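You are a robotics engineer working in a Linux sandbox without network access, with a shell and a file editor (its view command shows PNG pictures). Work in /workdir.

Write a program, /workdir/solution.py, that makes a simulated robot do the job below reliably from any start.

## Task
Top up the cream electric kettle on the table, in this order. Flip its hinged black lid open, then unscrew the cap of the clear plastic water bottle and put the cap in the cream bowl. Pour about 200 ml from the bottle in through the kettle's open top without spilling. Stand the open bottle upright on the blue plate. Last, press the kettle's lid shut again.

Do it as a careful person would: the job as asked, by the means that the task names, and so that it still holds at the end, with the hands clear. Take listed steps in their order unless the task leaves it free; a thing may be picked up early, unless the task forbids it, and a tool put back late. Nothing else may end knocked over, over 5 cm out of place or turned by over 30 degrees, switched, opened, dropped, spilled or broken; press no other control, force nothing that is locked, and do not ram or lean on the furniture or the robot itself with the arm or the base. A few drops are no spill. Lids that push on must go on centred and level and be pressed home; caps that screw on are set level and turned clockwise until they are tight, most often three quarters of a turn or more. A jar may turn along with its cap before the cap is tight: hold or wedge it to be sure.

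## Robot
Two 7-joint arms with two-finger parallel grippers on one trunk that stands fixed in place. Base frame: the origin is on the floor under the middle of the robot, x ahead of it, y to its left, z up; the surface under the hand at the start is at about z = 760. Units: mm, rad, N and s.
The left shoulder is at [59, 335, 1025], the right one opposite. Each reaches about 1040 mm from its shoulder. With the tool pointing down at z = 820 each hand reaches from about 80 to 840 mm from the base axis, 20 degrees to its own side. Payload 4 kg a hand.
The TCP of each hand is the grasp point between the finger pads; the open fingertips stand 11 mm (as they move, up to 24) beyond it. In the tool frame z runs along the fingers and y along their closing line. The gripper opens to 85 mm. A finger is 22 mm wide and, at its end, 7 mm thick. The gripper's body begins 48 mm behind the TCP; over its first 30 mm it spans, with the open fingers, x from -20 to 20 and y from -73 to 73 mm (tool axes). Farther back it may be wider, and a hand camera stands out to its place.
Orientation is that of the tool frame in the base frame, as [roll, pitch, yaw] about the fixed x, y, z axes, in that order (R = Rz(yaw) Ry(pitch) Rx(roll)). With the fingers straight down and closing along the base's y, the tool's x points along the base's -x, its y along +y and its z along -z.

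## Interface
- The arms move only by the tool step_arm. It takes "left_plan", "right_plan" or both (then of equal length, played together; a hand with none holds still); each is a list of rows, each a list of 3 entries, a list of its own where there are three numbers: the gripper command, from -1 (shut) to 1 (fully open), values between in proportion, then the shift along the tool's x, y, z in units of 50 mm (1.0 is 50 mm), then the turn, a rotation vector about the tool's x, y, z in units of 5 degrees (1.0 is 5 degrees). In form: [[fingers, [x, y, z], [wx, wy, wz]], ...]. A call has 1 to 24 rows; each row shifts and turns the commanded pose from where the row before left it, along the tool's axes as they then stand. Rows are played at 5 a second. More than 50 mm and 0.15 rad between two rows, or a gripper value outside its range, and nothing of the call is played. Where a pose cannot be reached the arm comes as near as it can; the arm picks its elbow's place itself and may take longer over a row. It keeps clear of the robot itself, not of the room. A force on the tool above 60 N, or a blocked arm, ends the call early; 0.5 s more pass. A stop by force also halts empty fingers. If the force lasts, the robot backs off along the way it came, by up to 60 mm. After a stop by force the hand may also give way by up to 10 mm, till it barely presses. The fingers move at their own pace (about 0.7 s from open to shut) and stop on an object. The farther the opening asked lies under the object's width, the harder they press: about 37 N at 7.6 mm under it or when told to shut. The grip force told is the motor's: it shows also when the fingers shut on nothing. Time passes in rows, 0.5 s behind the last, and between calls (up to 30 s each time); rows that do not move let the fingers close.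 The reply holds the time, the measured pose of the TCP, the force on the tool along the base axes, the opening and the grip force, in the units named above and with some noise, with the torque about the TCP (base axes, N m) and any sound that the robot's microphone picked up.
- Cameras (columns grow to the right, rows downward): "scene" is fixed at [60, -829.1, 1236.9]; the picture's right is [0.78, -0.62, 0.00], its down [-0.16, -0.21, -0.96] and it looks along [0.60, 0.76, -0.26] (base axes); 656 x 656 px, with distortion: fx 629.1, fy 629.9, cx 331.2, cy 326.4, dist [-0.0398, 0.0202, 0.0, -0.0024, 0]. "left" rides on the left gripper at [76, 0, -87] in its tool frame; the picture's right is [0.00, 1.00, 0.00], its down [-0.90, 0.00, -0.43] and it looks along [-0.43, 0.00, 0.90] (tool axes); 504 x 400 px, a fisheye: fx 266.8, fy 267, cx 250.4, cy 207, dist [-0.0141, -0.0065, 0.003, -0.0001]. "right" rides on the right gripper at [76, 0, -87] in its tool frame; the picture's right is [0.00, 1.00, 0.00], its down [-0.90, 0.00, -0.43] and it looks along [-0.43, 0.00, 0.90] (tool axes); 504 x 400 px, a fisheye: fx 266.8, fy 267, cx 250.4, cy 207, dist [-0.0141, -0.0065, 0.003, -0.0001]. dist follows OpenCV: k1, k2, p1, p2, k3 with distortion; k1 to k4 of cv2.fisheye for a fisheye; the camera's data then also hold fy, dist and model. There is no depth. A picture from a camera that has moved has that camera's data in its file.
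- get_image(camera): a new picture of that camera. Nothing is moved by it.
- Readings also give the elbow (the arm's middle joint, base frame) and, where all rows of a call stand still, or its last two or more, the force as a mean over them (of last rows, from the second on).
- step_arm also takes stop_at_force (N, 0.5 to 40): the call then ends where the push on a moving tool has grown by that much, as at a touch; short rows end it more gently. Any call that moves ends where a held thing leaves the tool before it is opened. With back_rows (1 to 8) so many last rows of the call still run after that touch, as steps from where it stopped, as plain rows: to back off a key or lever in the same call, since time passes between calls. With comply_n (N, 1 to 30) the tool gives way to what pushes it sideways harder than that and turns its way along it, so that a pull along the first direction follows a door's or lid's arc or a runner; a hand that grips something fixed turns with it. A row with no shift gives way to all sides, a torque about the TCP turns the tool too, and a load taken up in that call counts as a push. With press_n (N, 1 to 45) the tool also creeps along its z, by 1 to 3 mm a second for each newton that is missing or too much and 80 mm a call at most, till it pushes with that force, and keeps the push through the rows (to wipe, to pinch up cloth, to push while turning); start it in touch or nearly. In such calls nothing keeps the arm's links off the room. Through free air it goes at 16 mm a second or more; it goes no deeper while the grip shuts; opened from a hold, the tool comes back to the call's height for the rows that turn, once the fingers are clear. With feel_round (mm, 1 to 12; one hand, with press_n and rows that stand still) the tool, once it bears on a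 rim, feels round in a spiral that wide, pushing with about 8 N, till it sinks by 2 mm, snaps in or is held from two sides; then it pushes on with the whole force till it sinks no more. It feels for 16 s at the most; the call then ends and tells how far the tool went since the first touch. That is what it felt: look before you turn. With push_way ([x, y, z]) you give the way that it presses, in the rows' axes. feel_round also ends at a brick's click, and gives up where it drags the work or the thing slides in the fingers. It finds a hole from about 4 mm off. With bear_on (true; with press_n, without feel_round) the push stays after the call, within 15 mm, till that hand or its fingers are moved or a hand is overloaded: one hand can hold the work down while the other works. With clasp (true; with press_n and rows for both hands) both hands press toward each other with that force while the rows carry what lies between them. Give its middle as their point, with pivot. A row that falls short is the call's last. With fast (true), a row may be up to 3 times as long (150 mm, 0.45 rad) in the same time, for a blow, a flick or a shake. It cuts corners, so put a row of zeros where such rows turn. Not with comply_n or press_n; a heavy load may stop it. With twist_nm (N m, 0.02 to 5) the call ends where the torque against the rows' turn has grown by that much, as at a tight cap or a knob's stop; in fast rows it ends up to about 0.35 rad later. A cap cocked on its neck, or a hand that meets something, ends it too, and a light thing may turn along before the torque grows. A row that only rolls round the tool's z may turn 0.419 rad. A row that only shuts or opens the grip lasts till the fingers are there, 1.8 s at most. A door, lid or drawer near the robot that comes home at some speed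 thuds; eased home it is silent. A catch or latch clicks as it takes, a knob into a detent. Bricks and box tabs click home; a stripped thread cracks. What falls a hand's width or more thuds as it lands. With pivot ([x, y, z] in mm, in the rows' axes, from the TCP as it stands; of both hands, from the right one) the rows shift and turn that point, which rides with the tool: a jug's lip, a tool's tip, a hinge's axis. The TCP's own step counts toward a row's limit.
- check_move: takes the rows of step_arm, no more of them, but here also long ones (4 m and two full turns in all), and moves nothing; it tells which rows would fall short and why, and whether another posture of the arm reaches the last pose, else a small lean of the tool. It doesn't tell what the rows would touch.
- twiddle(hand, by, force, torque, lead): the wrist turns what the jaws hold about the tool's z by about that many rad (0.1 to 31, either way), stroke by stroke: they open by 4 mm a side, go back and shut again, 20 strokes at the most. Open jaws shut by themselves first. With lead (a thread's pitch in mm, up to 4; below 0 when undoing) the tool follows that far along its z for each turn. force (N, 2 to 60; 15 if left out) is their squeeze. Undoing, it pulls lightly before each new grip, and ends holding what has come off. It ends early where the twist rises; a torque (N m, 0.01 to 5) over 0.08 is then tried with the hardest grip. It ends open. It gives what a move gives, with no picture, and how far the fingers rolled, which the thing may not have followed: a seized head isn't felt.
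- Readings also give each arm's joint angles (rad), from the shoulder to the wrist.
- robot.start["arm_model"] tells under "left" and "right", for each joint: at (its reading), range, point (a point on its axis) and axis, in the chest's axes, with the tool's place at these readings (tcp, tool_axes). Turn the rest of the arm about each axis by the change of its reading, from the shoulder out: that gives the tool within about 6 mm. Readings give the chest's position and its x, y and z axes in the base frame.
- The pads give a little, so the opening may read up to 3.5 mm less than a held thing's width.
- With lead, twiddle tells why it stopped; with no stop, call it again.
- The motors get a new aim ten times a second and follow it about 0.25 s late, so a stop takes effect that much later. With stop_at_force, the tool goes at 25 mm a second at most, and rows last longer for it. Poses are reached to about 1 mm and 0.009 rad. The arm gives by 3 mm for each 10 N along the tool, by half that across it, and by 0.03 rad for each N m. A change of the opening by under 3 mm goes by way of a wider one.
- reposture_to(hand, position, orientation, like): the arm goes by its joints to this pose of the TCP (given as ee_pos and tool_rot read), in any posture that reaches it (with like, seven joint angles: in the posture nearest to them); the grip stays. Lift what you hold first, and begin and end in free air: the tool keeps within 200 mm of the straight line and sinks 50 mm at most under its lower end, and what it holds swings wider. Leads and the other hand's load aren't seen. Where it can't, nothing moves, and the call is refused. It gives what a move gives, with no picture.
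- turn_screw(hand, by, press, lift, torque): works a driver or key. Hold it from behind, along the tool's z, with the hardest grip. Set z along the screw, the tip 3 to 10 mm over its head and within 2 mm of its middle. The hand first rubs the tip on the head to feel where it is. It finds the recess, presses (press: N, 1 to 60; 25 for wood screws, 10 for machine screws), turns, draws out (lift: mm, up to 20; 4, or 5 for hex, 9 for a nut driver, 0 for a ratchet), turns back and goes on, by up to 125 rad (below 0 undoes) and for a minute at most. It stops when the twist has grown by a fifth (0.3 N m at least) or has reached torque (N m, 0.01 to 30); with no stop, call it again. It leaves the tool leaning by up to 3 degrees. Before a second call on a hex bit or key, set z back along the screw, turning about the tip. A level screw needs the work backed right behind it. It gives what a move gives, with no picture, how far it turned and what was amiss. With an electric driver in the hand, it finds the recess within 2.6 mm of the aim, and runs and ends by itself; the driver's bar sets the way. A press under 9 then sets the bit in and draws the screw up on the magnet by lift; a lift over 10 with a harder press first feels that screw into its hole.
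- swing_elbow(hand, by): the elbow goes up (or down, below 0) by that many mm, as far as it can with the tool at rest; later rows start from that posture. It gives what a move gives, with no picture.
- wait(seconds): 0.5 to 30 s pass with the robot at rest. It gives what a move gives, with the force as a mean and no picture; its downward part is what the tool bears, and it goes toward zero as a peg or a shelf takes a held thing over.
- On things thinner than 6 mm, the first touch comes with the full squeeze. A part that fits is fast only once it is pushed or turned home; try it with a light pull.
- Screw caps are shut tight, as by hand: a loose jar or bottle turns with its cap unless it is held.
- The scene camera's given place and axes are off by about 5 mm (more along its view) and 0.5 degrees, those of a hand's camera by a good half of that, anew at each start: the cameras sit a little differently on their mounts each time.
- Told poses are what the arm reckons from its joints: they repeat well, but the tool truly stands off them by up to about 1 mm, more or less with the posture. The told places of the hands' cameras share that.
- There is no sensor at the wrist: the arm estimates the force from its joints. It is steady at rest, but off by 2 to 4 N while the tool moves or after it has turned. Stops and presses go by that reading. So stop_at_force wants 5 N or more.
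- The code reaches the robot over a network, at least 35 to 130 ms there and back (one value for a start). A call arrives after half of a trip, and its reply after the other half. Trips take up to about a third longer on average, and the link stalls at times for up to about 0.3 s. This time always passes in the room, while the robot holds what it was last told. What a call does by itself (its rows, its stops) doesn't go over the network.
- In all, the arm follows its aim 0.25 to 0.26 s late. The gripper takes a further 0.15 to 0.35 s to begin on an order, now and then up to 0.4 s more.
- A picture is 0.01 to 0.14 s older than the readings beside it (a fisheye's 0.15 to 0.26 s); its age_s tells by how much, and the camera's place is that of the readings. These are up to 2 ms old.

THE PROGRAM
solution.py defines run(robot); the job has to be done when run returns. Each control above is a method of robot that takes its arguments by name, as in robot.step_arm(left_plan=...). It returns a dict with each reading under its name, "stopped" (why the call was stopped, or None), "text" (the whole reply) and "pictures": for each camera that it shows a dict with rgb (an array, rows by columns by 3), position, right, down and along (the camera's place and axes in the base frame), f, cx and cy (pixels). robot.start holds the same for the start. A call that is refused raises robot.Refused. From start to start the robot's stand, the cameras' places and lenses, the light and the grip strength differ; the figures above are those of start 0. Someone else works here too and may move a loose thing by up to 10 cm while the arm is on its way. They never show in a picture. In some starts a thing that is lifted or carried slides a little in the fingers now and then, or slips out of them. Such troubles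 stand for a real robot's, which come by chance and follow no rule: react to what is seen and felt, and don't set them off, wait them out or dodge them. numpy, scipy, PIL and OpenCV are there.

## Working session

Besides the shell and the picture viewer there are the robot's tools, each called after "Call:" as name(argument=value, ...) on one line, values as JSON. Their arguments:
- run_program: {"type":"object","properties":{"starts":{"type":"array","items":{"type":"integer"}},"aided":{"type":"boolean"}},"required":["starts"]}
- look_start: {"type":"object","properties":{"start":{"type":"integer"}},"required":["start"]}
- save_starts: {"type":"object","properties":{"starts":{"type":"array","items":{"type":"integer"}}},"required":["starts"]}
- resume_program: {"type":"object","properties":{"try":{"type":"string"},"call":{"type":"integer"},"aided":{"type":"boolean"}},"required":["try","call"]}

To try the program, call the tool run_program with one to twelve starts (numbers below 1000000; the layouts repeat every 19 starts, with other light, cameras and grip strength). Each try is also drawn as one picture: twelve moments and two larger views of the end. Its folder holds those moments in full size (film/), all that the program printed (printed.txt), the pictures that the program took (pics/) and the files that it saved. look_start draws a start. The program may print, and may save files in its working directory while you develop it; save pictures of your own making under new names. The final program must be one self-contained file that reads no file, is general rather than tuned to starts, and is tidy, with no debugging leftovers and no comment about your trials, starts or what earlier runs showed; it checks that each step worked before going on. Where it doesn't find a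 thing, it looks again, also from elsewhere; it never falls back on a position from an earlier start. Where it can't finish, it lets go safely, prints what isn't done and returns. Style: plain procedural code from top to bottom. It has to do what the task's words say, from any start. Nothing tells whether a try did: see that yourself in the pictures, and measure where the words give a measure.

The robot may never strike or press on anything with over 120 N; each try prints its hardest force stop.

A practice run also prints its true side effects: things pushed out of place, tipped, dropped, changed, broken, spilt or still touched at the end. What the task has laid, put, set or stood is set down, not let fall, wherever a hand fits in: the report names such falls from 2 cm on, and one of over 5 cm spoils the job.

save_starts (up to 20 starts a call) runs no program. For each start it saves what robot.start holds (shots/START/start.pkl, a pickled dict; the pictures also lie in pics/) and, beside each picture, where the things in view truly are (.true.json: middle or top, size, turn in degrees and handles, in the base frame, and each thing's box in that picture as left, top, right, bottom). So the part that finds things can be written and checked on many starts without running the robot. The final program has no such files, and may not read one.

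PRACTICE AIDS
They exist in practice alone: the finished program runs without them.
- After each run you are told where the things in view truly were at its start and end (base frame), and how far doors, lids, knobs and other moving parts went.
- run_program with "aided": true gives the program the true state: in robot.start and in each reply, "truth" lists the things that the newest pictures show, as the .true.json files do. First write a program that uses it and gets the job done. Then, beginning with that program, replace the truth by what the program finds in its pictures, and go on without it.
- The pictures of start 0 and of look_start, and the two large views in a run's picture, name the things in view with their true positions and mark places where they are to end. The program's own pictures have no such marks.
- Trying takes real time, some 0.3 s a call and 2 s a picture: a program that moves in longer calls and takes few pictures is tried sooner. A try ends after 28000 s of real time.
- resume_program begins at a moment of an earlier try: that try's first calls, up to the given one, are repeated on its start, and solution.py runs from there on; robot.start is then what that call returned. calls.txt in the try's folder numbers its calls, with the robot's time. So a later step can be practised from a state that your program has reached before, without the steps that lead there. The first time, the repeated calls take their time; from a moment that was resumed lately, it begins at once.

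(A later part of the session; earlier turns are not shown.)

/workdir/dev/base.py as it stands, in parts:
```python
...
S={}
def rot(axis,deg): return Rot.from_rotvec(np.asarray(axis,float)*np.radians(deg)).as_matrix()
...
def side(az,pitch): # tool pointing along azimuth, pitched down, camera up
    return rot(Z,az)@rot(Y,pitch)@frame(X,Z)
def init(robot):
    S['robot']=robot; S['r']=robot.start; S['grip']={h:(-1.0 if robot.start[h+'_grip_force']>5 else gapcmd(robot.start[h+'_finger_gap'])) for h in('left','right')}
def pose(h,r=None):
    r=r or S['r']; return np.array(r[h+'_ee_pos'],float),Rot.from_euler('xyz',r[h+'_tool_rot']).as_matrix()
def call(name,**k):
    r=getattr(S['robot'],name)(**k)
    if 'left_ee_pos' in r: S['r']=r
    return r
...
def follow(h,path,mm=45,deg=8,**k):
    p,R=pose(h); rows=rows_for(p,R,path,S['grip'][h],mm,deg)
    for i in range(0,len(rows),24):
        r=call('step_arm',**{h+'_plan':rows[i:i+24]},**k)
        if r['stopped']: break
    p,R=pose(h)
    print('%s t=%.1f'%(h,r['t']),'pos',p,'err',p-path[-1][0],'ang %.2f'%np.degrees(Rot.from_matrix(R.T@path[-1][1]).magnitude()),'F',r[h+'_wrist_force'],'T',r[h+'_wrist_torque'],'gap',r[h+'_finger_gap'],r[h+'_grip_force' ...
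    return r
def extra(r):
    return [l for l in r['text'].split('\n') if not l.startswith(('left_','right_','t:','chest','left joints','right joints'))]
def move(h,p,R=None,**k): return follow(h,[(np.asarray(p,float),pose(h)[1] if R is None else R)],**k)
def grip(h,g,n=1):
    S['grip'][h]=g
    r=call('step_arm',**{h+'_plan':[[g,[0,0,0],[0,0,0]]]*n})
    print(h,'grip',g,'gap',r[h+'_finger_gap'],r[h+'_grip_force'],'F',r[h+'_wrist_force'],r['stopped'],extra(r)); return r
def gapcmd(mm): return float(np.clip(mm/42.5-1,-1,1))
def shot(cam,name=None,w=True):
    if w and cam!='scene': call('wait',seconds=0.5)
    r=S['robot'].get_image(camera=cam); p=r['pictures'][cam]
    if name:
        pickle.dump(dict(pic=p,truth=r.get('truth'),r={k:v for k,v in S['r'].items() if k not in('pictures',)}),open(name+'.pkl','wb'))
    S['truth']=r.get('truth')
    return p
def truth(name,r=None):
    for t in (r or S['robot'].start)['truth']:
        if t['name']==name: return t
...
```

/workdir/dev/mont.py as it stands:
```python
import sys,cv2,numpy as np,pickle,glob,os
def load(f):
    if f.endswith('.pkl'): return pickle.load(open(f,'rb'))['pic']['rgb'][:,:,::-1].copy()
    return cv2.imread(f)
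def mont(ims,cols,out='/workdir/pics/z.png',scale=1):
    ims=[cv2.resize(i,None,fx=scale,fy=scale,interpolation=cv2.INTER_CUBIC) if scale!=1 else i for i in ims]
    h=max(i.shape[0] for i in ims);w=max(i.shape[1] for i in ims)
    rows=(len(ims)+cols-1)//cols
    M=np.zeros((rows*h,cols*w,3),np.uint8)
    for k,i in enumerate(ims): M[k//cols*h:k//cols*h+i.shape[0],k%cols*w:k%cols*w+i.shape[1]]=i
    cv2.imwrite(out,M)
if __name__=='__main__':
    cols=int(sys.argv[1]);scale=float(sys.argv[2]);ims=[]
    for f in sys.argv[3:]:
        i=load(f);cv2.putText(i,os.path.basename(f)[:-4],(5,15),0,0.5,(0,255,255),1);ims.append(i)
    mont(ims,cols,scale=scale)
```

Call:
resume_program(try="003_start0", call=40, aided=true)

```text
start 0: the program ran to its end; ended at 116 s after 42 calls; force stops 0; side effects: spare water is still touched; spare water/cap is still touched; picture: runs/005_start0/film.png
truly, at the start (base frame, mm): electric kettle lid middle [619.0, 134.0, 959.0], turned to -0.0 degrees (shut 0.0, open 82.0); water bottle middle [590.0, -120.0, 866.0], turned 90.0 degrees; electric kettle middle [620.0, 162.0, 858.0], turned 90.0 degrees; side plate middle [710.0, -330.0, 770.0], turned 90.0 degrees; lid middle [590.0, -120.0, 970.0], turned 90.0 degrees; cereal bowl middle [490.0, -300.0, 794.0], turned 90.0 degrees
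truly, at the end (base frame, mm): electric kettle lid middle [619.0, 184.0, 1016.0], turned to 82.0 degrees (shut 0.0, open 82.0); water bottle middle [590.0, -120.0, 866.0], turned 90.0 degrees; electric kettle middle [620.0, 162.0, 858.0], turned 90.0 degrees; side plate middle [710.0, -330.0, 770.0], turned 90.0 degrees; lid middle [589.0, -120.0, 979.0], turned 180.0 degrees; cereal bowl middle [490.0, -300.0, 794.0], turned 90.0 degrees
truly, parts that move: electric kettle lid turns from 0 (shut) to 82 (open) degrees: -0 at the start, -0 to 82 on the way, 82 at the end; electric kettle switch turns from 0 (shut) to 14 (open) degrees: 0 at the start, 0 to 0 on the way, 0 at the end
6, 4.5] T [1.43, 0.14, -0.32] gap 85.2 0.0 q [0.698, 0.709, 0.747, 0.988, -0.461, 1.59, -0.103] None []
right t=77.5 pos [ 589.5 -119.7 1036.5] err [-0.5  0.3  0.5] ang 0.42 F [-1.2, -5.4, 2.8] T [1.18, 0.13, -0.18] gap 85.2 0.2 q [0.798, 0.789, 1.052, 0.977, -0.66, 1.676, -1.56] None []
right grip 0.05882352941176472 gap 45.2 0.0 F [-1.3, -5.2, 3.2] None []
right t=80.9 pos [ 589.9 -119.9 1005.6] err [-0.1  0.1 -0.4] ang 0.14 F [-2.2, -4.0, 3.4] T [0.9, -0.06, -0.11] gap 45.2 0.0 q [0.819, 0.799, 1.04, 1.072, -0.667, 1.585, -1.529] None []
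right t=82.1 pos [ 589.4 -120.   985. ] err [-0.6  0.   0. ] ang 0.11 F [-0.9, -5.1, 1.8] T [0.97, 0.27, -0.08] gap 45.2 0.1 q [0.829, 0.812, 1.031, 1.122, -0.672, 1.531, -1.513] None []
t: 113.2
left_ee_pos: [590.3, -120.4, 862.6]
left_tool_rot: [0.195, -1.566, 2.42]
left_wrist_force: [-2.4, 2.1, -1.7]
left_wrist_torque: [-0.39, -0.5, -0.11]
left_finger_gap: 63.2
left_grip_force: 36.3
left_joint angles: [1.431, 1.438, 0.833, 1.951, -0.534, -1.201, -0.768]
left_elbow: [125.2, -83.0, 1076.1]
right_ee_pos: [588.9, -120.5, 994.7]
right_tool_rot: [-3.14, 0.0, 3.138]
right_wrist_force: [-0.2, -0.8, 0.3]
right_wrist_torque: [0.16, 0.1, -0.16]
right_finger_gap: 31.2
right_grip_force: 35.9
right_joint angles: [0.232, 0.686, -0.304, 1.065, 0.194, 1.417, 2.639]
right_elbow: [318.9, -273.9, 1350.9]
chest position: [-0.0, -0.0, 1024.7]
chest axes: [[1.0, 0.0, 0.0], [0.0, 1.0, 0.0], [0.0, 0.0, 1.0]]
fingers rolled: -7.854
strokes: 3
stopped: it has come off its thread and is still held
[{'name': 'electric kettle lid', 'centre': [619.0, 184.0, 1016.0], 'handles': [[620.0, 205.0, 1036.0]], 'moves': 'turns', 'axis': [-1.0, 0.0, 0.0], 'pivot': [620.0, 192.0, 959.0], 'now': 82.0, 'shut_open': [0.0, 82.0]}, {'name': 'water bottle', 'centre': [590.0, -120.0, 866.0], 'size': [64.0, 64.0, 213.0], 'yaw': 90.0, 'tilt': 0, 'foot_top_z': [760.0, 973.0]}, {'name': 'electric kettle', 'centre': [620.0, 162.0, 858.0], 'size': [219.0, 156.0, 196.0], 'yaw': 90.0, 'tilt': 0, 'foot_top_z': [760.0, 956.0], 'handles': [[620.0, 256.0, 873.0]]}, {'name': 'side plate', 'centre': [710.0, -330.0, 770.0], 'size': [200.0, 197.0, 20.0], 'yaw': 90.0, 'tilt': 0, 'foot_top_z': [760.0, 780.0]}, {'name': 'lid', 'centre': [589.0, -120.0, 979.0], 'size': [32.0, 32.0, 13.0], 'yaw': 180.0, 'tilt': 0, 'foot_top_z': [973.0,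 986.0]}, {'name': 'cereal bowl', 'centre': [490.0, -300.0, 794.0], 'size': [150.0, 148.0, 68.0], 'yaw': 90.0, 'tilt': 0, 'foot_top_z': [760.0, 828.0]}]
```

```bash
cd /workdir/runs/005_start0; cut -c1-260 printed.txt | head -12;  python3 ../../dev/mont.py 4 1 l_b0.pkl l_b1.pkl l_b2.pkl l_b3.pkl r_c0.pkl r_c1.pkl r_c2.pkl r_c3.pkl r_c5.pkl l_c5.pkl r_c6.pkl l_c6.pkl; cp ../../pics/z.png ../../pics/z2.png; python3 ../../dev/mont.py 2 1.4 s_c5.pkl s_c6.pkl
```

```text
left t=46.4 pos [ 430.4  119.9 1120.3] err [ 0.4 -0.1  0.3] ang 0.28 F [-0.5, -0.4, -1.1] T [-0.01, -0.23, 0.06] gap 45.6 0.1 q [0.433, 0.272, -0.108, 1.3, 0.026, 1.571, 0.005] None []
left grip 1 gap 85.2 0.0 F [0.2, -1.1, -0.5] None []
left t=51.8 pos [477.9 -54.6 962.6] err [0.483 0.4   0.6  ] ang 0.39 F [0.2, 2.4, -0.5] T [-0.36, -0.33, -0.32] gap 85.2 0.1 q [1.611, 0.593, 0.942, 2.288, 0.093, -0.522, -0.602] None []
left t=54.7 pos [494.6 -64.6 862.1] err [-0.137  0.4    0.1  ] ang 0.41 F [-1.3, 3.2, -3.0] T [-0.48, -0.79, -0.3] gap 85.2 0.0 q [1.564, 1.463, 0.735, 2.258, -0.661, -1.414, -0.873] None []
left t=57.8 pos [ 590.9 -120.9  863.4] err [ 0.9 -0.9  1.4] ang 0.16 F [-2.0, 2.4, -2.4] T [-0.45, -0.55, -0.18] gap 85.2 0.0 q [1.426, 1.431, 0.824, 1.95, -0.531, -1.204, -0.763] None []
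left grip -1 gap 63.2 36.2 F [-2.2, 1.4, -2.3] None []
right t=64.3 pos [ 588.9 -120.  1037.2] err [-1.1  0.   1.2] ang 0.09 F [0.0, 0.6, 1.1] T [-0.12, 0.01, 0.03] gap 85.2 0.0 q [0.391, 0.649, 0.035, 0.962, -0.023, 1.529, 2.78] None []
right t=69.2 pos [ 590.6 -118.7 1035.4] err [ 0.6  1.3 -0.6] ang 0.16 F [-1.7, -5.2, 4.4] T [1.02, 0.06, -0.18] gap 85.2 0.0 q [0.548, 0.668, 0.387, 0.963, -0.237, 1.55, 1.339] None []
right t=73.3 pos [ 589.5 -120.5 1035.7] err [-0.5 -0.5 -0.3] ang 0.46 F [-1.7, -6.6, 4.5] T [1.43, 0.14, -0.32] gap 85.2 0.0 q [0.698, 0.709, 0.747, 0.988, -0.461, 1.59, -0.103] None []
right t=77.5 pos [ 589.5 -119.7 1036.5] err [-0.5  0.3  0.5] ang 0.42 F [-1.2, -5.4, 2.8] T [1.18, 0.13, -0.18] gap 85.2 0.2 q [0.798, 0.789, 1.052, 0.977, -0.66, 1.676, -1.56] None []
right grip 0.05882352941176472 gap 45.2 0.0 F [-1.3, -5.2, 3.2] None []
right t=80.9 pos [ 589.9 -119.9 1005.6] err [-0.1  0.1 -0.4] ang 0.14 F [-2.2, -4.0, 3.4] T [0.9, -0.06, -0.11] gap 45.2 0.0 q [0.819, 0.799, 1.04, 1.072, -0.667, 1.585, -1.529] None []
```

View /workdir/pics/z2.png

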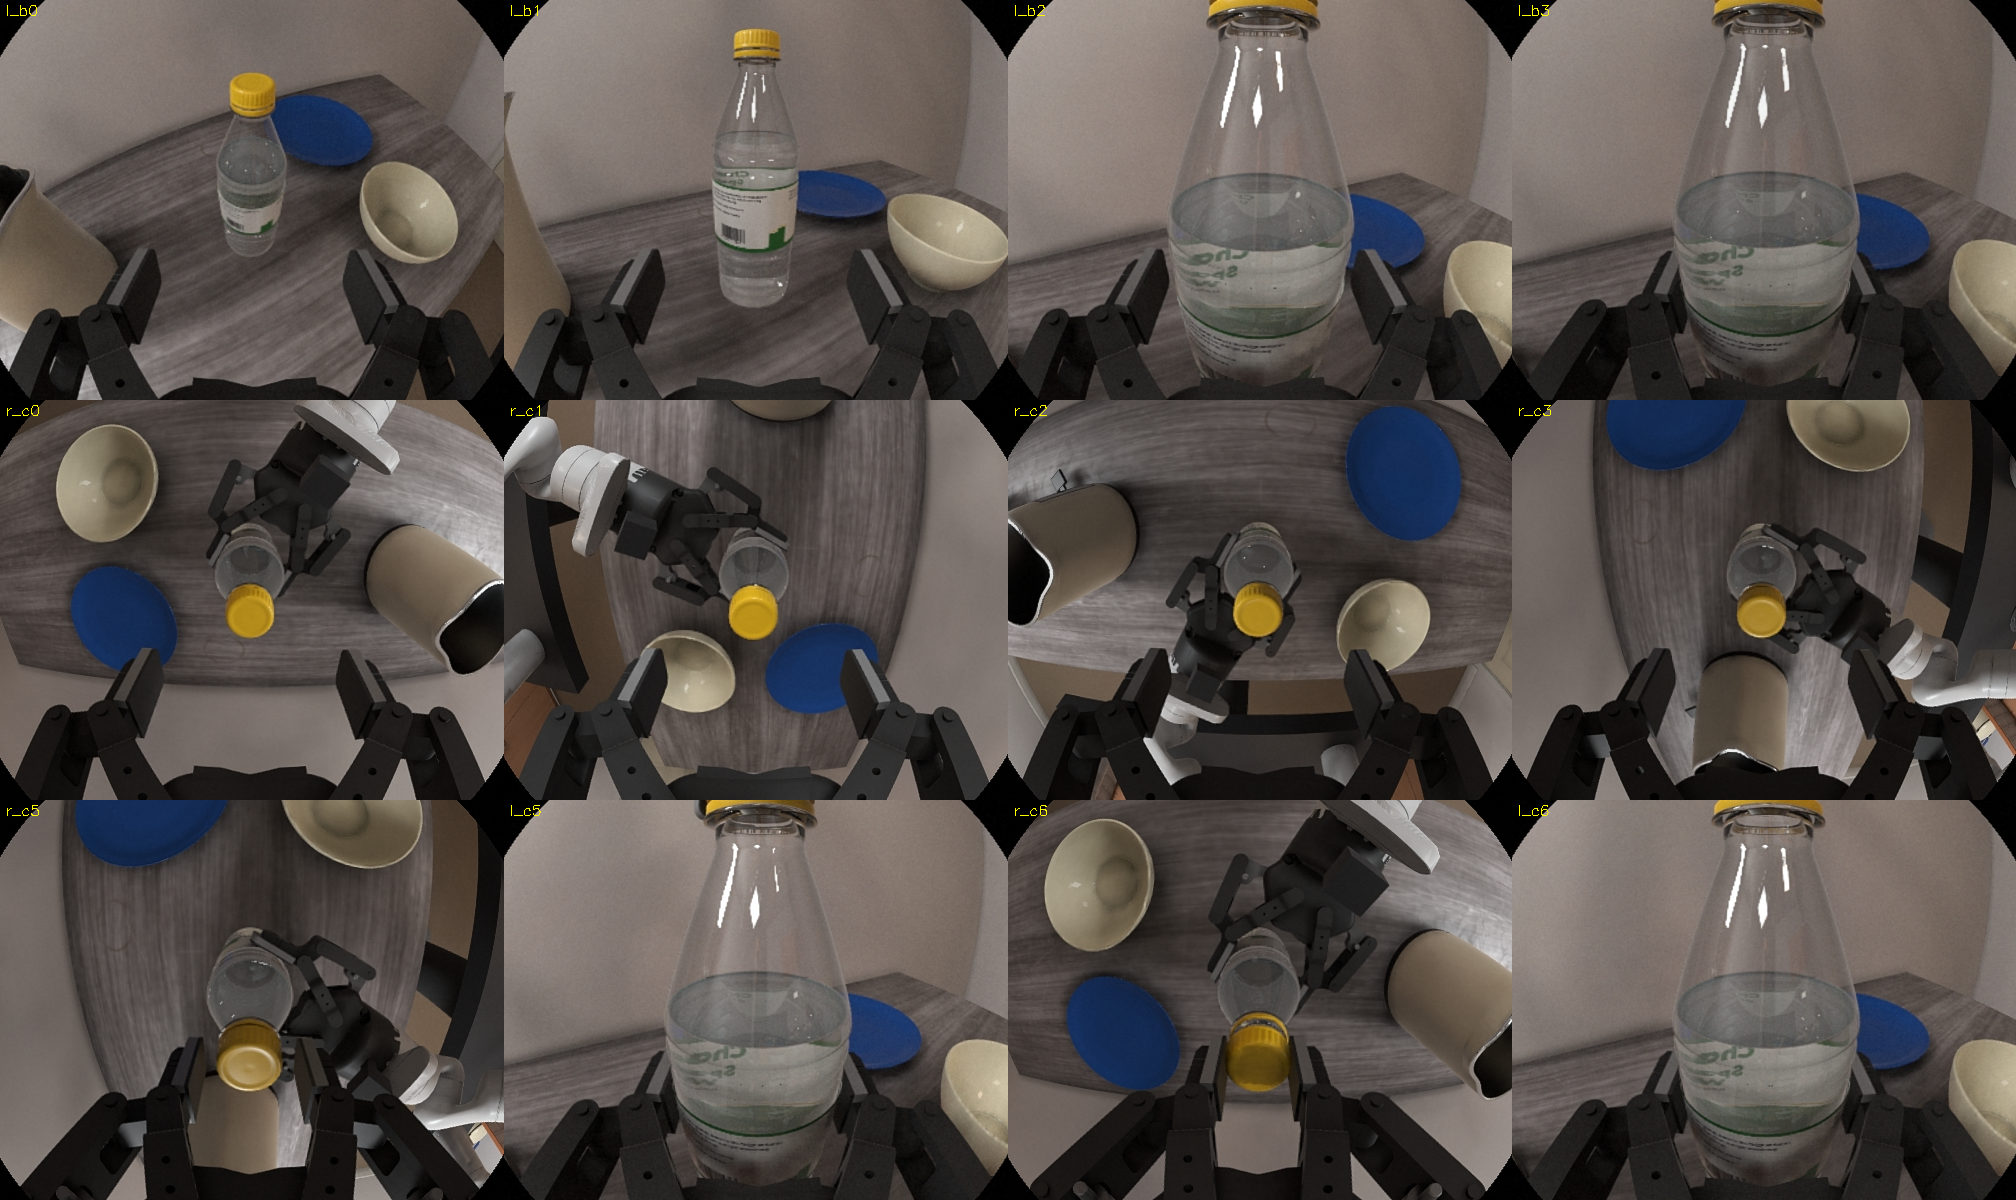

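View /workdir/pics/z.png

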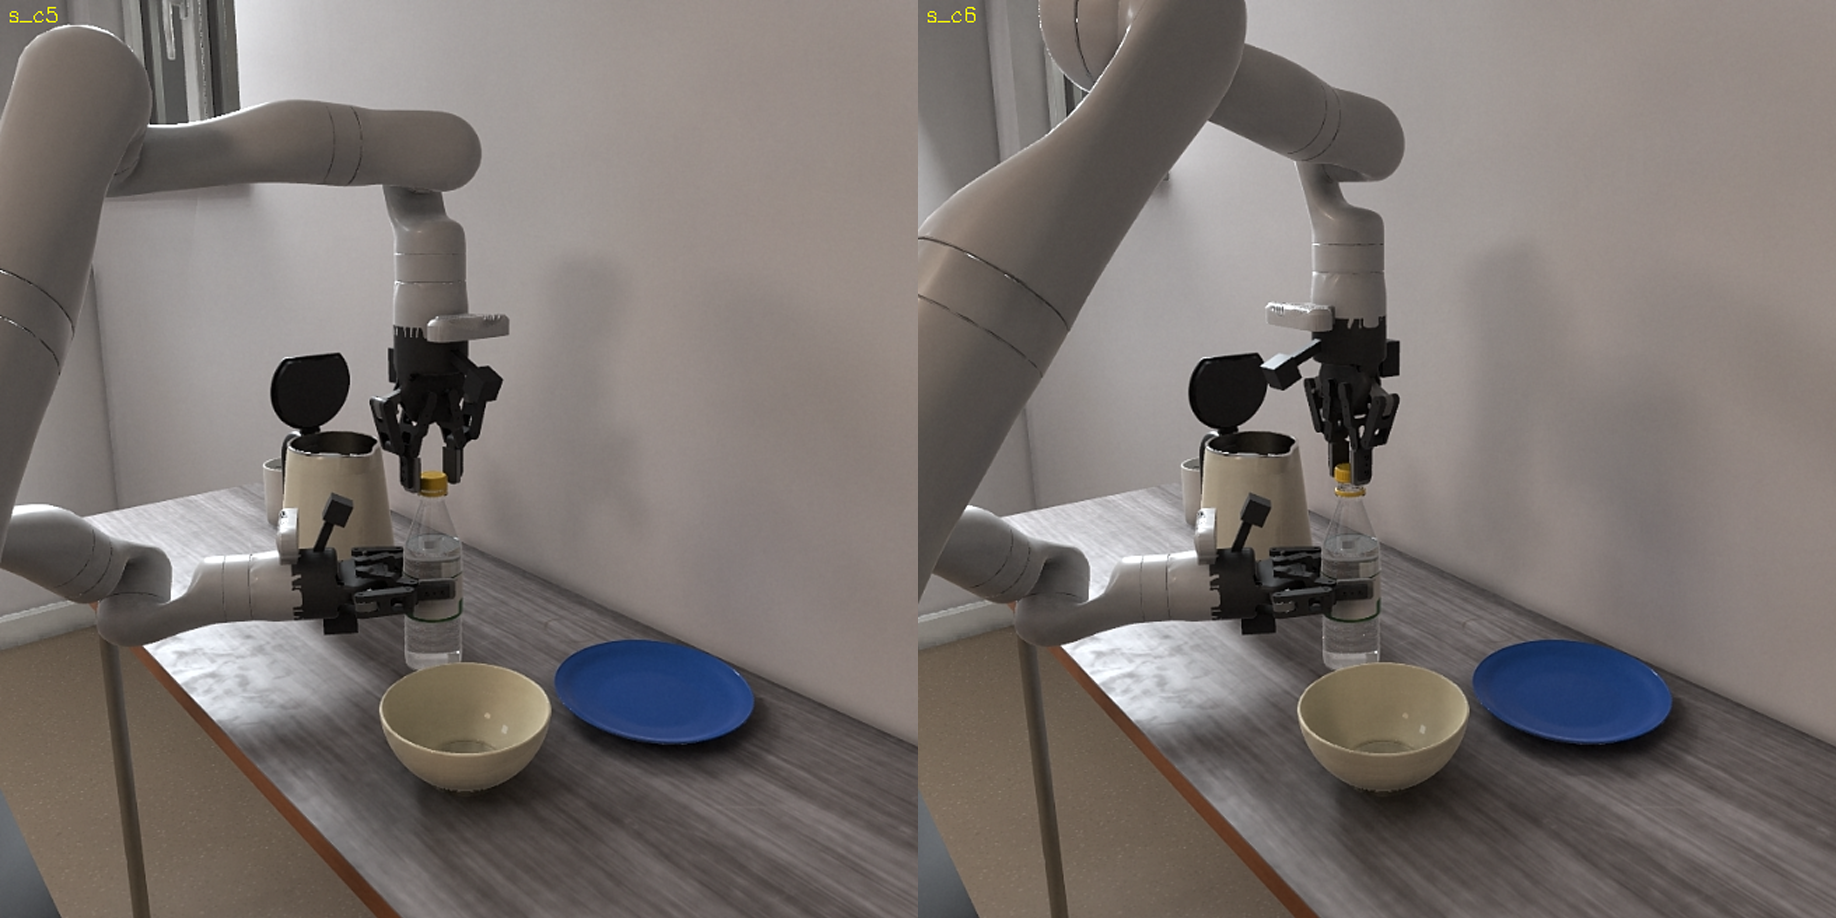

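```bash
cd /workdir; cat > solution.py <<'EOF'
import sys; sys.path.insert(0,'/workdir/dev')
from base import *
def weigh(h,s=4):
    r=call('wait',seconds=s); print('   weigh t=%.1f'%r['t'],r[h+'_mean force'],r[h+'_wrist_torque'],extra(r)); return r[h+'_mean force']
def run(robot):
    init(robot)
    W=np.array(truth('cereal bowl')['centre'])
    p,R=pose('right'); move('right',p+[0,0,40],mm=15); shot('right','r_up')
    move('right',[W[0],W[1],1000]); move('right',[W[0],W[1],820]); shot('right','r_bowl')
    move('right',[W[0],W[1],780],mm=4,stop_at_force=6); shot('right','r_bowl2')
    grip('right',gapcmd(42)); move('right',[W[0],W[1],950]); shot('right','r_bowl3'); print([t for t in S['truth'] if t['name']=='lid'])
    move('right',[450,-330,1100],side(55,20)@rot(Z,180))
    # regrip higher
    grip('left',1); p,R=pose('left'); move('left',p+[0,0,13]); move('left',[590,-120,875],side(-30,0)); weigh('left'); grip('left',-1,2); weigh('left'); shot('left','l_g')
    move('left',[590,-120,900],mm=10); weigh('left'); shot('left','l_up')
    L=973-875.; O=np.array([620,134,956.])
    def at(m,t):
        Q=rot(X,-t); return (m-Q@Z*L,Q@side(0,0))
    m0=O+[0,-140,70]
    follow('left',[at(m0,0)],mm=15,deg=4); weigh('left'); shot('left','l_t0'); shot('right','r_t0'); shot('scene','s_t0')
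    m1=O+[0,-25,52]
    follow('left',[at(m0+(m1+[0,0,15]-m0)*t/60,t) for t in range(3,61,3)],deg=4); weigh('left'); shot('left','l_t60'); shot('right','r_t60');shot('scene','s_t60')
    follow('left',[at(m1,68)],deg=2); weigh('left'); shot('left','l_t68');shot('scene','s_t68')
    for t in [72,74,76,78,80,82,84,85,86]:
        follow('left',[at(m1,t)],deg=1); shot('left','l_t%d'%t,False); weigh('left',3); weigh('left',3); weigh('left',4); 
    shot('right','r_t86');shot('scene','s_t86'); shot('left','l_t86b')
    follow('left',[at(m1,68)],deg=3); weigh('left'); shot('left','l_u68')
    follow('left',[at(m0+(m1+[0,0,15]-m0)*t/60,t) for t in range(60,-1,-3)],deg=4); weigh('left'); shot('left','l_u0'); shot('right','r_u0'); shot('scene','s_u0')
EOF
```

```text
(no output)
```

Call:
resume_program(try="005_start0", call=82, aided=true)

```text
start 0: the program ran to its end; ended at 324 s after 107 calls; force stops 0; side effects: spare water is still touched; picture: runs/006_start0/film.png
truly, at the start (base frame, mm): electric kettle lid middle [619.0, 134.0, 959.0], turned to -0.0 degrees (shut 0.0, open 82.0); water bottle middle [590.0, -120.0, 866.0], turned 90.0 degrees; electric kettle middle [620.0, 162.0, 858.0], turned 90.0 degrees; side plate middle [710.0, -330.0, 770.0], turned 90.0 degrees; lid middle [590.0, -120.0, 970.0], turned 90.0 degrees; cereal bowl middle [490.0, -300.0, 794.0], turned 90.0 degrees
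truly, at the end (base frame, mm): electric kettle lid middle [619.0, 184.0, 1016.0], turned to 81.8 degrees (shut 0.0, open 82.0); water bottle middle [620.0, -4.0, 916.0], turned 120.0 degrees; electric kettle middle [619.0, 162.0, 858.0], turned 89.0 degrees; side plate middle [710.0, -330.0, 770.0], turned 90.0 degrees; cereal bowl middle [490.0, -300.0, 794.0], turned 90.0 degrees; lid middle [490.0, -300.0, 774.0], turned 180.0 degrees
truly, parts that move: electric kettle lid turns from 0 (shut) to 82 (open) degrees: -0 at the start, -0 to 82 on the way, 81.8 at the end; electric kettle switch turns from 0 (shut) to 14 (open) degrees: 0 at the start, 0 to 0 on the way, 0 at the end
 2.91, -7.42] [-0.11, -0.54, -0.59] []
   weigh t=237.7 [-0.7, 2.82, -7.41] [0.02, -0.6, -0.54] []
left t=238.7 pos [620.6  11.6 991. ] err [ 0.6   -0.889  0.018] ang 0.31 F [-0.5, 0.9, -6.7] T [-0.16, -0.69, -0.23] gap 63.2 37.0 q [1.365, 0.99, 0.682, 2.019, -0.983, -0.976, -1.506] None []
   weigh t=242.4 [-0.79, 1.44, -6.79] [0.07, -0.86, -0.22] []
   weigh t=245.9 [-0.81, 1.49, -6.43] [-0.09, -0.7, -0.24] []
   weigh t=250.5 [-0.71, 1.79, -6.34] [0.09, -0.55, -0.18] []
left t=251.8 pos [619.8  12.4 994.8] err [-0.2    0.446  0.439] ang 0.22 F [-1.6, 1.2, -5.8] T [-0.2, -0.67, -0.31] gap 63.2 36.4 q [1.36, 0.972, 0.674, 2.025, -0.979, -0.979, -1.536] None []
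   weigh t=255.4 [-1.56, 1.21, -6.46] [-0.17, -0.72, -0.26] []
   weigh t=259.0 [-1.76, 2.37, -6.27] [-0.03, -0.68, -0.49] []
   weigh t=263.6 [-2.01, 3.28, -6.03] [-0.07, -0.61, -0.46] []
left t=264.6 pos [620.1  12.  998. ] err [0.1   0.463 0.244] ang 0.13 F [-1.5, 2.3, -5.3] T [-0.07, -0.44, -0.43] gap 63.2 36.1 q [1.356, 0.963, 0.668, 2.023, -0.979, -0.983, -1.555] None []
   weigh t=268.2 [-1.15, 1.55, -5.23] [-0.16, -0.57, -0.41] []
   weigh t=271.9 [-1.09, 1.17, -5.21] [-0.13, -0.53, -0.47] []
   weigh t=276.5 [-1.35, 1.57, -4.97] [-0.05, -0.65, -0.49] []
left t=277.4 pos [620.6  11.7 999.3] err [ 0.6    0.327 -0.159] ang 0.35 F [-0.9, 1.9, -6.3] T [-0.16, -0.84, -0.5] gap 63.2 36.3 q [1.353, 0.955, 0.663, 2.021, -0.979, -0.983, -1.571] None []
   weigh t=281.1 [-1.9, 1.97, -5.97] [-0.05, -0.76, -0.45] []
   weigh t=284.7 [-1.49, 2.28, -5.65] [0.1, -0.74, -0.53] []
   weigh t=289.3 [-0.88, 2.91, -5.74] [0.01, -0.67, -0.35] []
left t=290.1 pos [ 619.5   10.5 1001.5] err [-0.5   -0.739  0.336] ang 0.12 F [-0.4, 2.8, -5.4] T [-0.07, -0.73, -0.44] gap 63.2 36.2 q [1.356, 0.953, 0.663, 2.021, -0.984, -0.986, -1.576] None []
   weigh t=293.8 [-0.02, 2.98, -5.54] [-0.02, -0.83, -0.41] []
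   weigh t=297.3 [0.2, 3.1, -5.58] [-0.08, -0.76, -0.56] []
   weigh t=301.9 [0.31, 3.44, -5.38] [-0.22, -0.76, -0.63] []
left t=306.2 pos [620.   16.5 974.2] err [ 0.    -1.636  2.911] ang 0.40 F [-1.2, 2.2, -0.3] T [0.03, -0.72, -0.79] gap 63.2 36.5 q [1.375, 1.049, 0.707, 2.03, -0.97, -0.981, -1.381] None []
   weigh t=310.8 [-1.02, 1.97, -0.73] [0.06, -0.81, -0.69] []
left t=317.2 pos [620.1  -4.  924. ] err [ 0.1  2.  -4. ] ang 0.23 F [-3.1, 1.0, -2.8] T [-0.45, -0.35, -0.38] gap 63.2 36.7 q [1.55, 1.325, 0.956, 1.948, -1.059, -0.71, -0.377] None []
   weigh t=321.7 [-3.08, 1.27, -3.29] [-0.3, -0.56, -0.44] []
```

```bash
cd /workdir/runs/006_start0; cut -c1-250 printed.txt | head -44;  python3 ../../dev/mont.py 4 1 l_g.pkl l_t0.pkl l_t60.pkl l_t68.pkl l_t72.pkl l_t76.pkl l_t78.pkl l_t80.pkl l_t84.pkl l_t86b.pkl l_u68.pkl l_u0.pkl r_t0.pkl r_t86.pkl r_bowl2.pkl r_bowl3.pkl; cp ../../pics/z.png ../../pics/z2.png; python3 - <<'EOF'
import sys; sys.path.insert(0,'/workdir/dev')
from mont import *
mont([load(f+'.pkl')[200:480,130:410] for f in 's_t0 s_t60 s_t68 s_t86 s_u0'.split()],3,scale=2.2)
EOF
```

```text
right t=116.9 pos [ 589.5 -120.7 1035.4] err [ 0.4 -0.2  0.8] ang 0.00 F [-0.3, -1.2, -0.2] T [0.26, 0.02, -0.1] gap 31.2 35.6 q [0.239, 0.675, -0.309, 0.955, 0.192, 1.538, 2.649] None []
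right t=120.4 pos [ 490.  -298.9  999.9] err [ 0.   1.1 -0.1] ang 0.06 F [0.4, -0.7, 0.2] T [0.01, 0.16, 0.01] gap 31.2 36.4 q [-0.171, 0.358, -0.339, 1.595, 0.127, 1.211, 2.948] None []
right t=121.9 pos [ 490.2 -300.8  820.2] err [ 0.2 -0.8  0.2] ang 0.13 F [0.7, -1.2, -0.2] T [0.16, 0.16, 0.0] gap 31.2 36.3 q [-0.159, 0.621, -0.328, 1.864, 0.297, 0.705, 2.8] None []
right t=125.6 pos [ 490.4 -300.2  791.4] err [ 0.4 -0.2 11.4] ang 0.06 F [-2.8, 0.4, 1.2] T [-0.1, -0.31, 0.22] gap 31.2 36.4 q [-0.141, 0.677, -0.305, 1.885, 0.328, 0.63, 2.772] stopped in row 10 (right hand): the force on the tool changed by as muc
right grip -0.0117647058823529 gap 42.0 0.0 F [-2.4, 0.5, 0.9] None []
right t=129.3 pos [ 489.3 -300.3  950. ] err [-0.7 -0.3  0. ] ang 0.16 F [-0.5, 0.7, 0.9] T [-0.13, -0.12, -0.04] gap 42.0 0.1 q [-0.246, 0.422, -0.443, 1.695, 0.204, 1.066, 2.876] None []
[{'name': 'lid', 'centre': [490.0, -300.0, 774.0], 'size': [32.0, 32.0, 13.0], 'yaw': 180.0, 'tilt': 0, 'foot_top_z': [768.0, 781.0]}]
right t=134.6 pos [ 450.1 -330.1 1099.7] err [ 0.1 -0.1 -0.3] ang 0.37 F [-1.5, 2.0, 1.8] T [-0.12, -0.25, -0.16] gap 42.0 0.0 q [-1.133, 1.796, -2.663, 2.101, 1.223, 1.395, 3.056] None []
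left grip 1 gap 84.8 0.1 F [-0.8, 1.2, -1.3] None []
left t=136.8 pos [ 590.2 -120.   876. ] err [0.  0.3 0.3] ang 0.13 F [-1.4, 2.3, -1.7] T [-0.38, -0.45, -0.47] gap 84.8 0.0 q [1.433, 1.405, 0.843, 1.969, -0.508, -1.196, -0.766] None []
left t=137.5 pos [ 590.3 -120.3  874.4] err [ 0.3 -0.3 -0.6] ang 0.28 F [-1.9, 1.7, -1.4] T [-0.54, -0.47, -0.29] gap 84.8 0.0 q [1.433, 1.408, 0.841, 1.967, -0.511, -1.197, -0.766] None []
   weigh t=142.1 [-1.84, 1.79, -1.38] [-0.41, -0.42, -0.23] []
left grip -1 gap 63.2 36.5 F [-2.3, 1.3, -1.8] None []
   weigh t=148.8 [-1.99, 1.33, -1.61] [-0.41, -0.66, -0.23] []
left t=151.1 pos [ 589.9 -119.   899.7] err [-0.1  1.  -0.3] ang 0.40 F [-0.4, 2.4, -5.8] T [-0.25, -0.53, -0.25] gap 63.2 37.3 q [1.438, 1.344, 0.864, 2.0, -0.463, -1.178, -0.757] None []
   weigh t=155.7 [-0.13, 2.19, -5.87] [-0.25, -0.47, -0.38] []
left t=159.2 pos [619.7  -7.  927.7] err [-0.3 -1.  -0.3] ang 0.23 F [-1.8, 1.8, -6.3] T [-0.33, -0.69, -0.64] gap 63.2 37.2 q [1.55, 1.314, 0.956, 1.948, -1.054, -0.712, -0.374] None []
   weigh t=163.8 [-1.93, 1.49, -7.91] [-0.29, -0.84, -0.57] []
left t=170.8 pos [620.5  22.5 976.3] err [ 0.5  -1.63  2.3 ] ang 0.29 F [1.1, -1.4, -3.6] T [0.07, -0.72, -0.52] gap 63.2 36.2 q [1.391, 1.054, 0.747, 2.047, -0.944, -0.956, -1.276] None []
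   weigh t=175.4 [0.63, -1.02, -3.65] [0.0, -0.79, -0.56] []
left t=179.5 pos [620.5  17.  974.4] err [ 0.5   -1.136  3.111] ang 0.42 F [0.3, -2.7, -0.3] T [-0.13, -0.7, -0.37] gap 63.2 36.7 q [1.375, 1.047, 0.709, 2.028, -0.972, -0.976, -1.37] None []
   weigh t=184.1 [0.55, -2.79, -0.31] [-0.09, -0.7, -0.3] []
left t=186.9 pos [620.7  17.2 976. ] err [ 0.7    1.404 -1.716] ang 0.30 F [3.4, -2.4, -2.0] T [0.03, -0.61, -0.45] gap 63.2 36.5 q [1.363, 1.026, 0.691, 2.03, -0.97, -0.977, -1.424] None []
   weigh t=190.6 [3.12, -2.1, -1.57] [0.17, -0.57, -0.42] []
   weigh t=194.2 [2.88, -2.15, -1.6] [0.09, -0.65, -0.41] []
   weigh t=198.8 [2.83, -2.0, -1.66] [0.15, -0.64, -0.45] []
left t=200.1 pos [618.9  16.8 978.6] err [-1.1    2.004 -2.388] ang 0.32 F [0.1, 0.7, -7.0] T [0.0, -0.53, -0.31] gap 63.2 36.9 q [1.363, 1.016, 0.682, 2.033, -0.972, -0.983, -1.449] None []
   weigh t=203.8 [-0.43, 1.31, -7.17] [-0.05, -0.69, -0.4] []
   weigh t=207.4 [-0.45, 1.81, -7.43] [0.02, -0.86, -0.44] []
   weigh t=211.9 [-0.63, 2.05, -7.48] [0.04, -0.8, -0.49] []
left t=212.9 pos [619.   13.5 983.5] err [-1.    -0.411 -0.792] ang 0.30 F [-2.0, 2.6, -7.0] T [0.0, -0.79, -0.52] gap 63.2 36.8 q [1.365, 1.009, 0.679, 2.025, -0.983, -0.99, -1.461] None []
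   weigh t=216.6 [-1.66, 2.64, -7.36] [-0.16, -0.85, -0.64] []
   weigh t=220.2 [-1.7, 2.82, -7.97] [-0.16, -0.8, -0.68] []
   weigh t=224.7 [-1.84, 2.99, -7.83] [-0.12, -0.84, -0.54] []
left t=225.9 pos [619.8  14.  988.8] err [-0.2    0.858  1.175] ang 0.36 F [-1.5, 2.3, -7.7] T [-0.18, -0.66, -0.49] gap 63.2 36.4 q [1.367, 0.993, 0.686, 2.026, -0.977, -0.974, -1.494] None []
   weigh t=229.6 [-0.92, 2.47, -7.14] [-0.15, -0.63, -0.49] []
   weigh t=233.2 [-1.01, 2.91, -7.42] [-0.11, -0.54, -0.59] []
   weigh t=237.7 [-0.7, 2.82, -7.41] [0.02, -0.6, -0.54] []
left t=238.7 pos [620.6  11.6 991. ] err [ 0.6   -0.889  0.018] ang 0.31 F [-0.5, 0.9, -6.7] T [-0.16, -0.69, -0.23] gap 63.2 37.0 q [1.365, 0.99, 0.682, 2.019, -0.983, -0.976, -1.506] None []
   weigh t=242.4 [-0.79, 1.44, -6.79] [0.07, -0.86, -0.22] []
   weigh t=245.9 [-0.81, 1.49, -6.43] [-0.09, -0.7, -0.24] []
   weigh t=250.5 [-0.71, 1.79, -6.34] [0.09, -0.55, -0.18] []
left t=251.8 pos [619.8  12.4 994.8] err [-0.2    0.446  0.439] ang 0.22 F [-1.6, 1.2, -5.8] T [-0.2, -0.67, -0.31] gap 63.2 36.4 q [1.36, 0.972, 0.674, 2.025, -0.979, -0.979, -1.536] None []
   weigh t=255.4 [-1.56, 1.21, -6.46] [-0.17, -0.72, -0.26] []
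```

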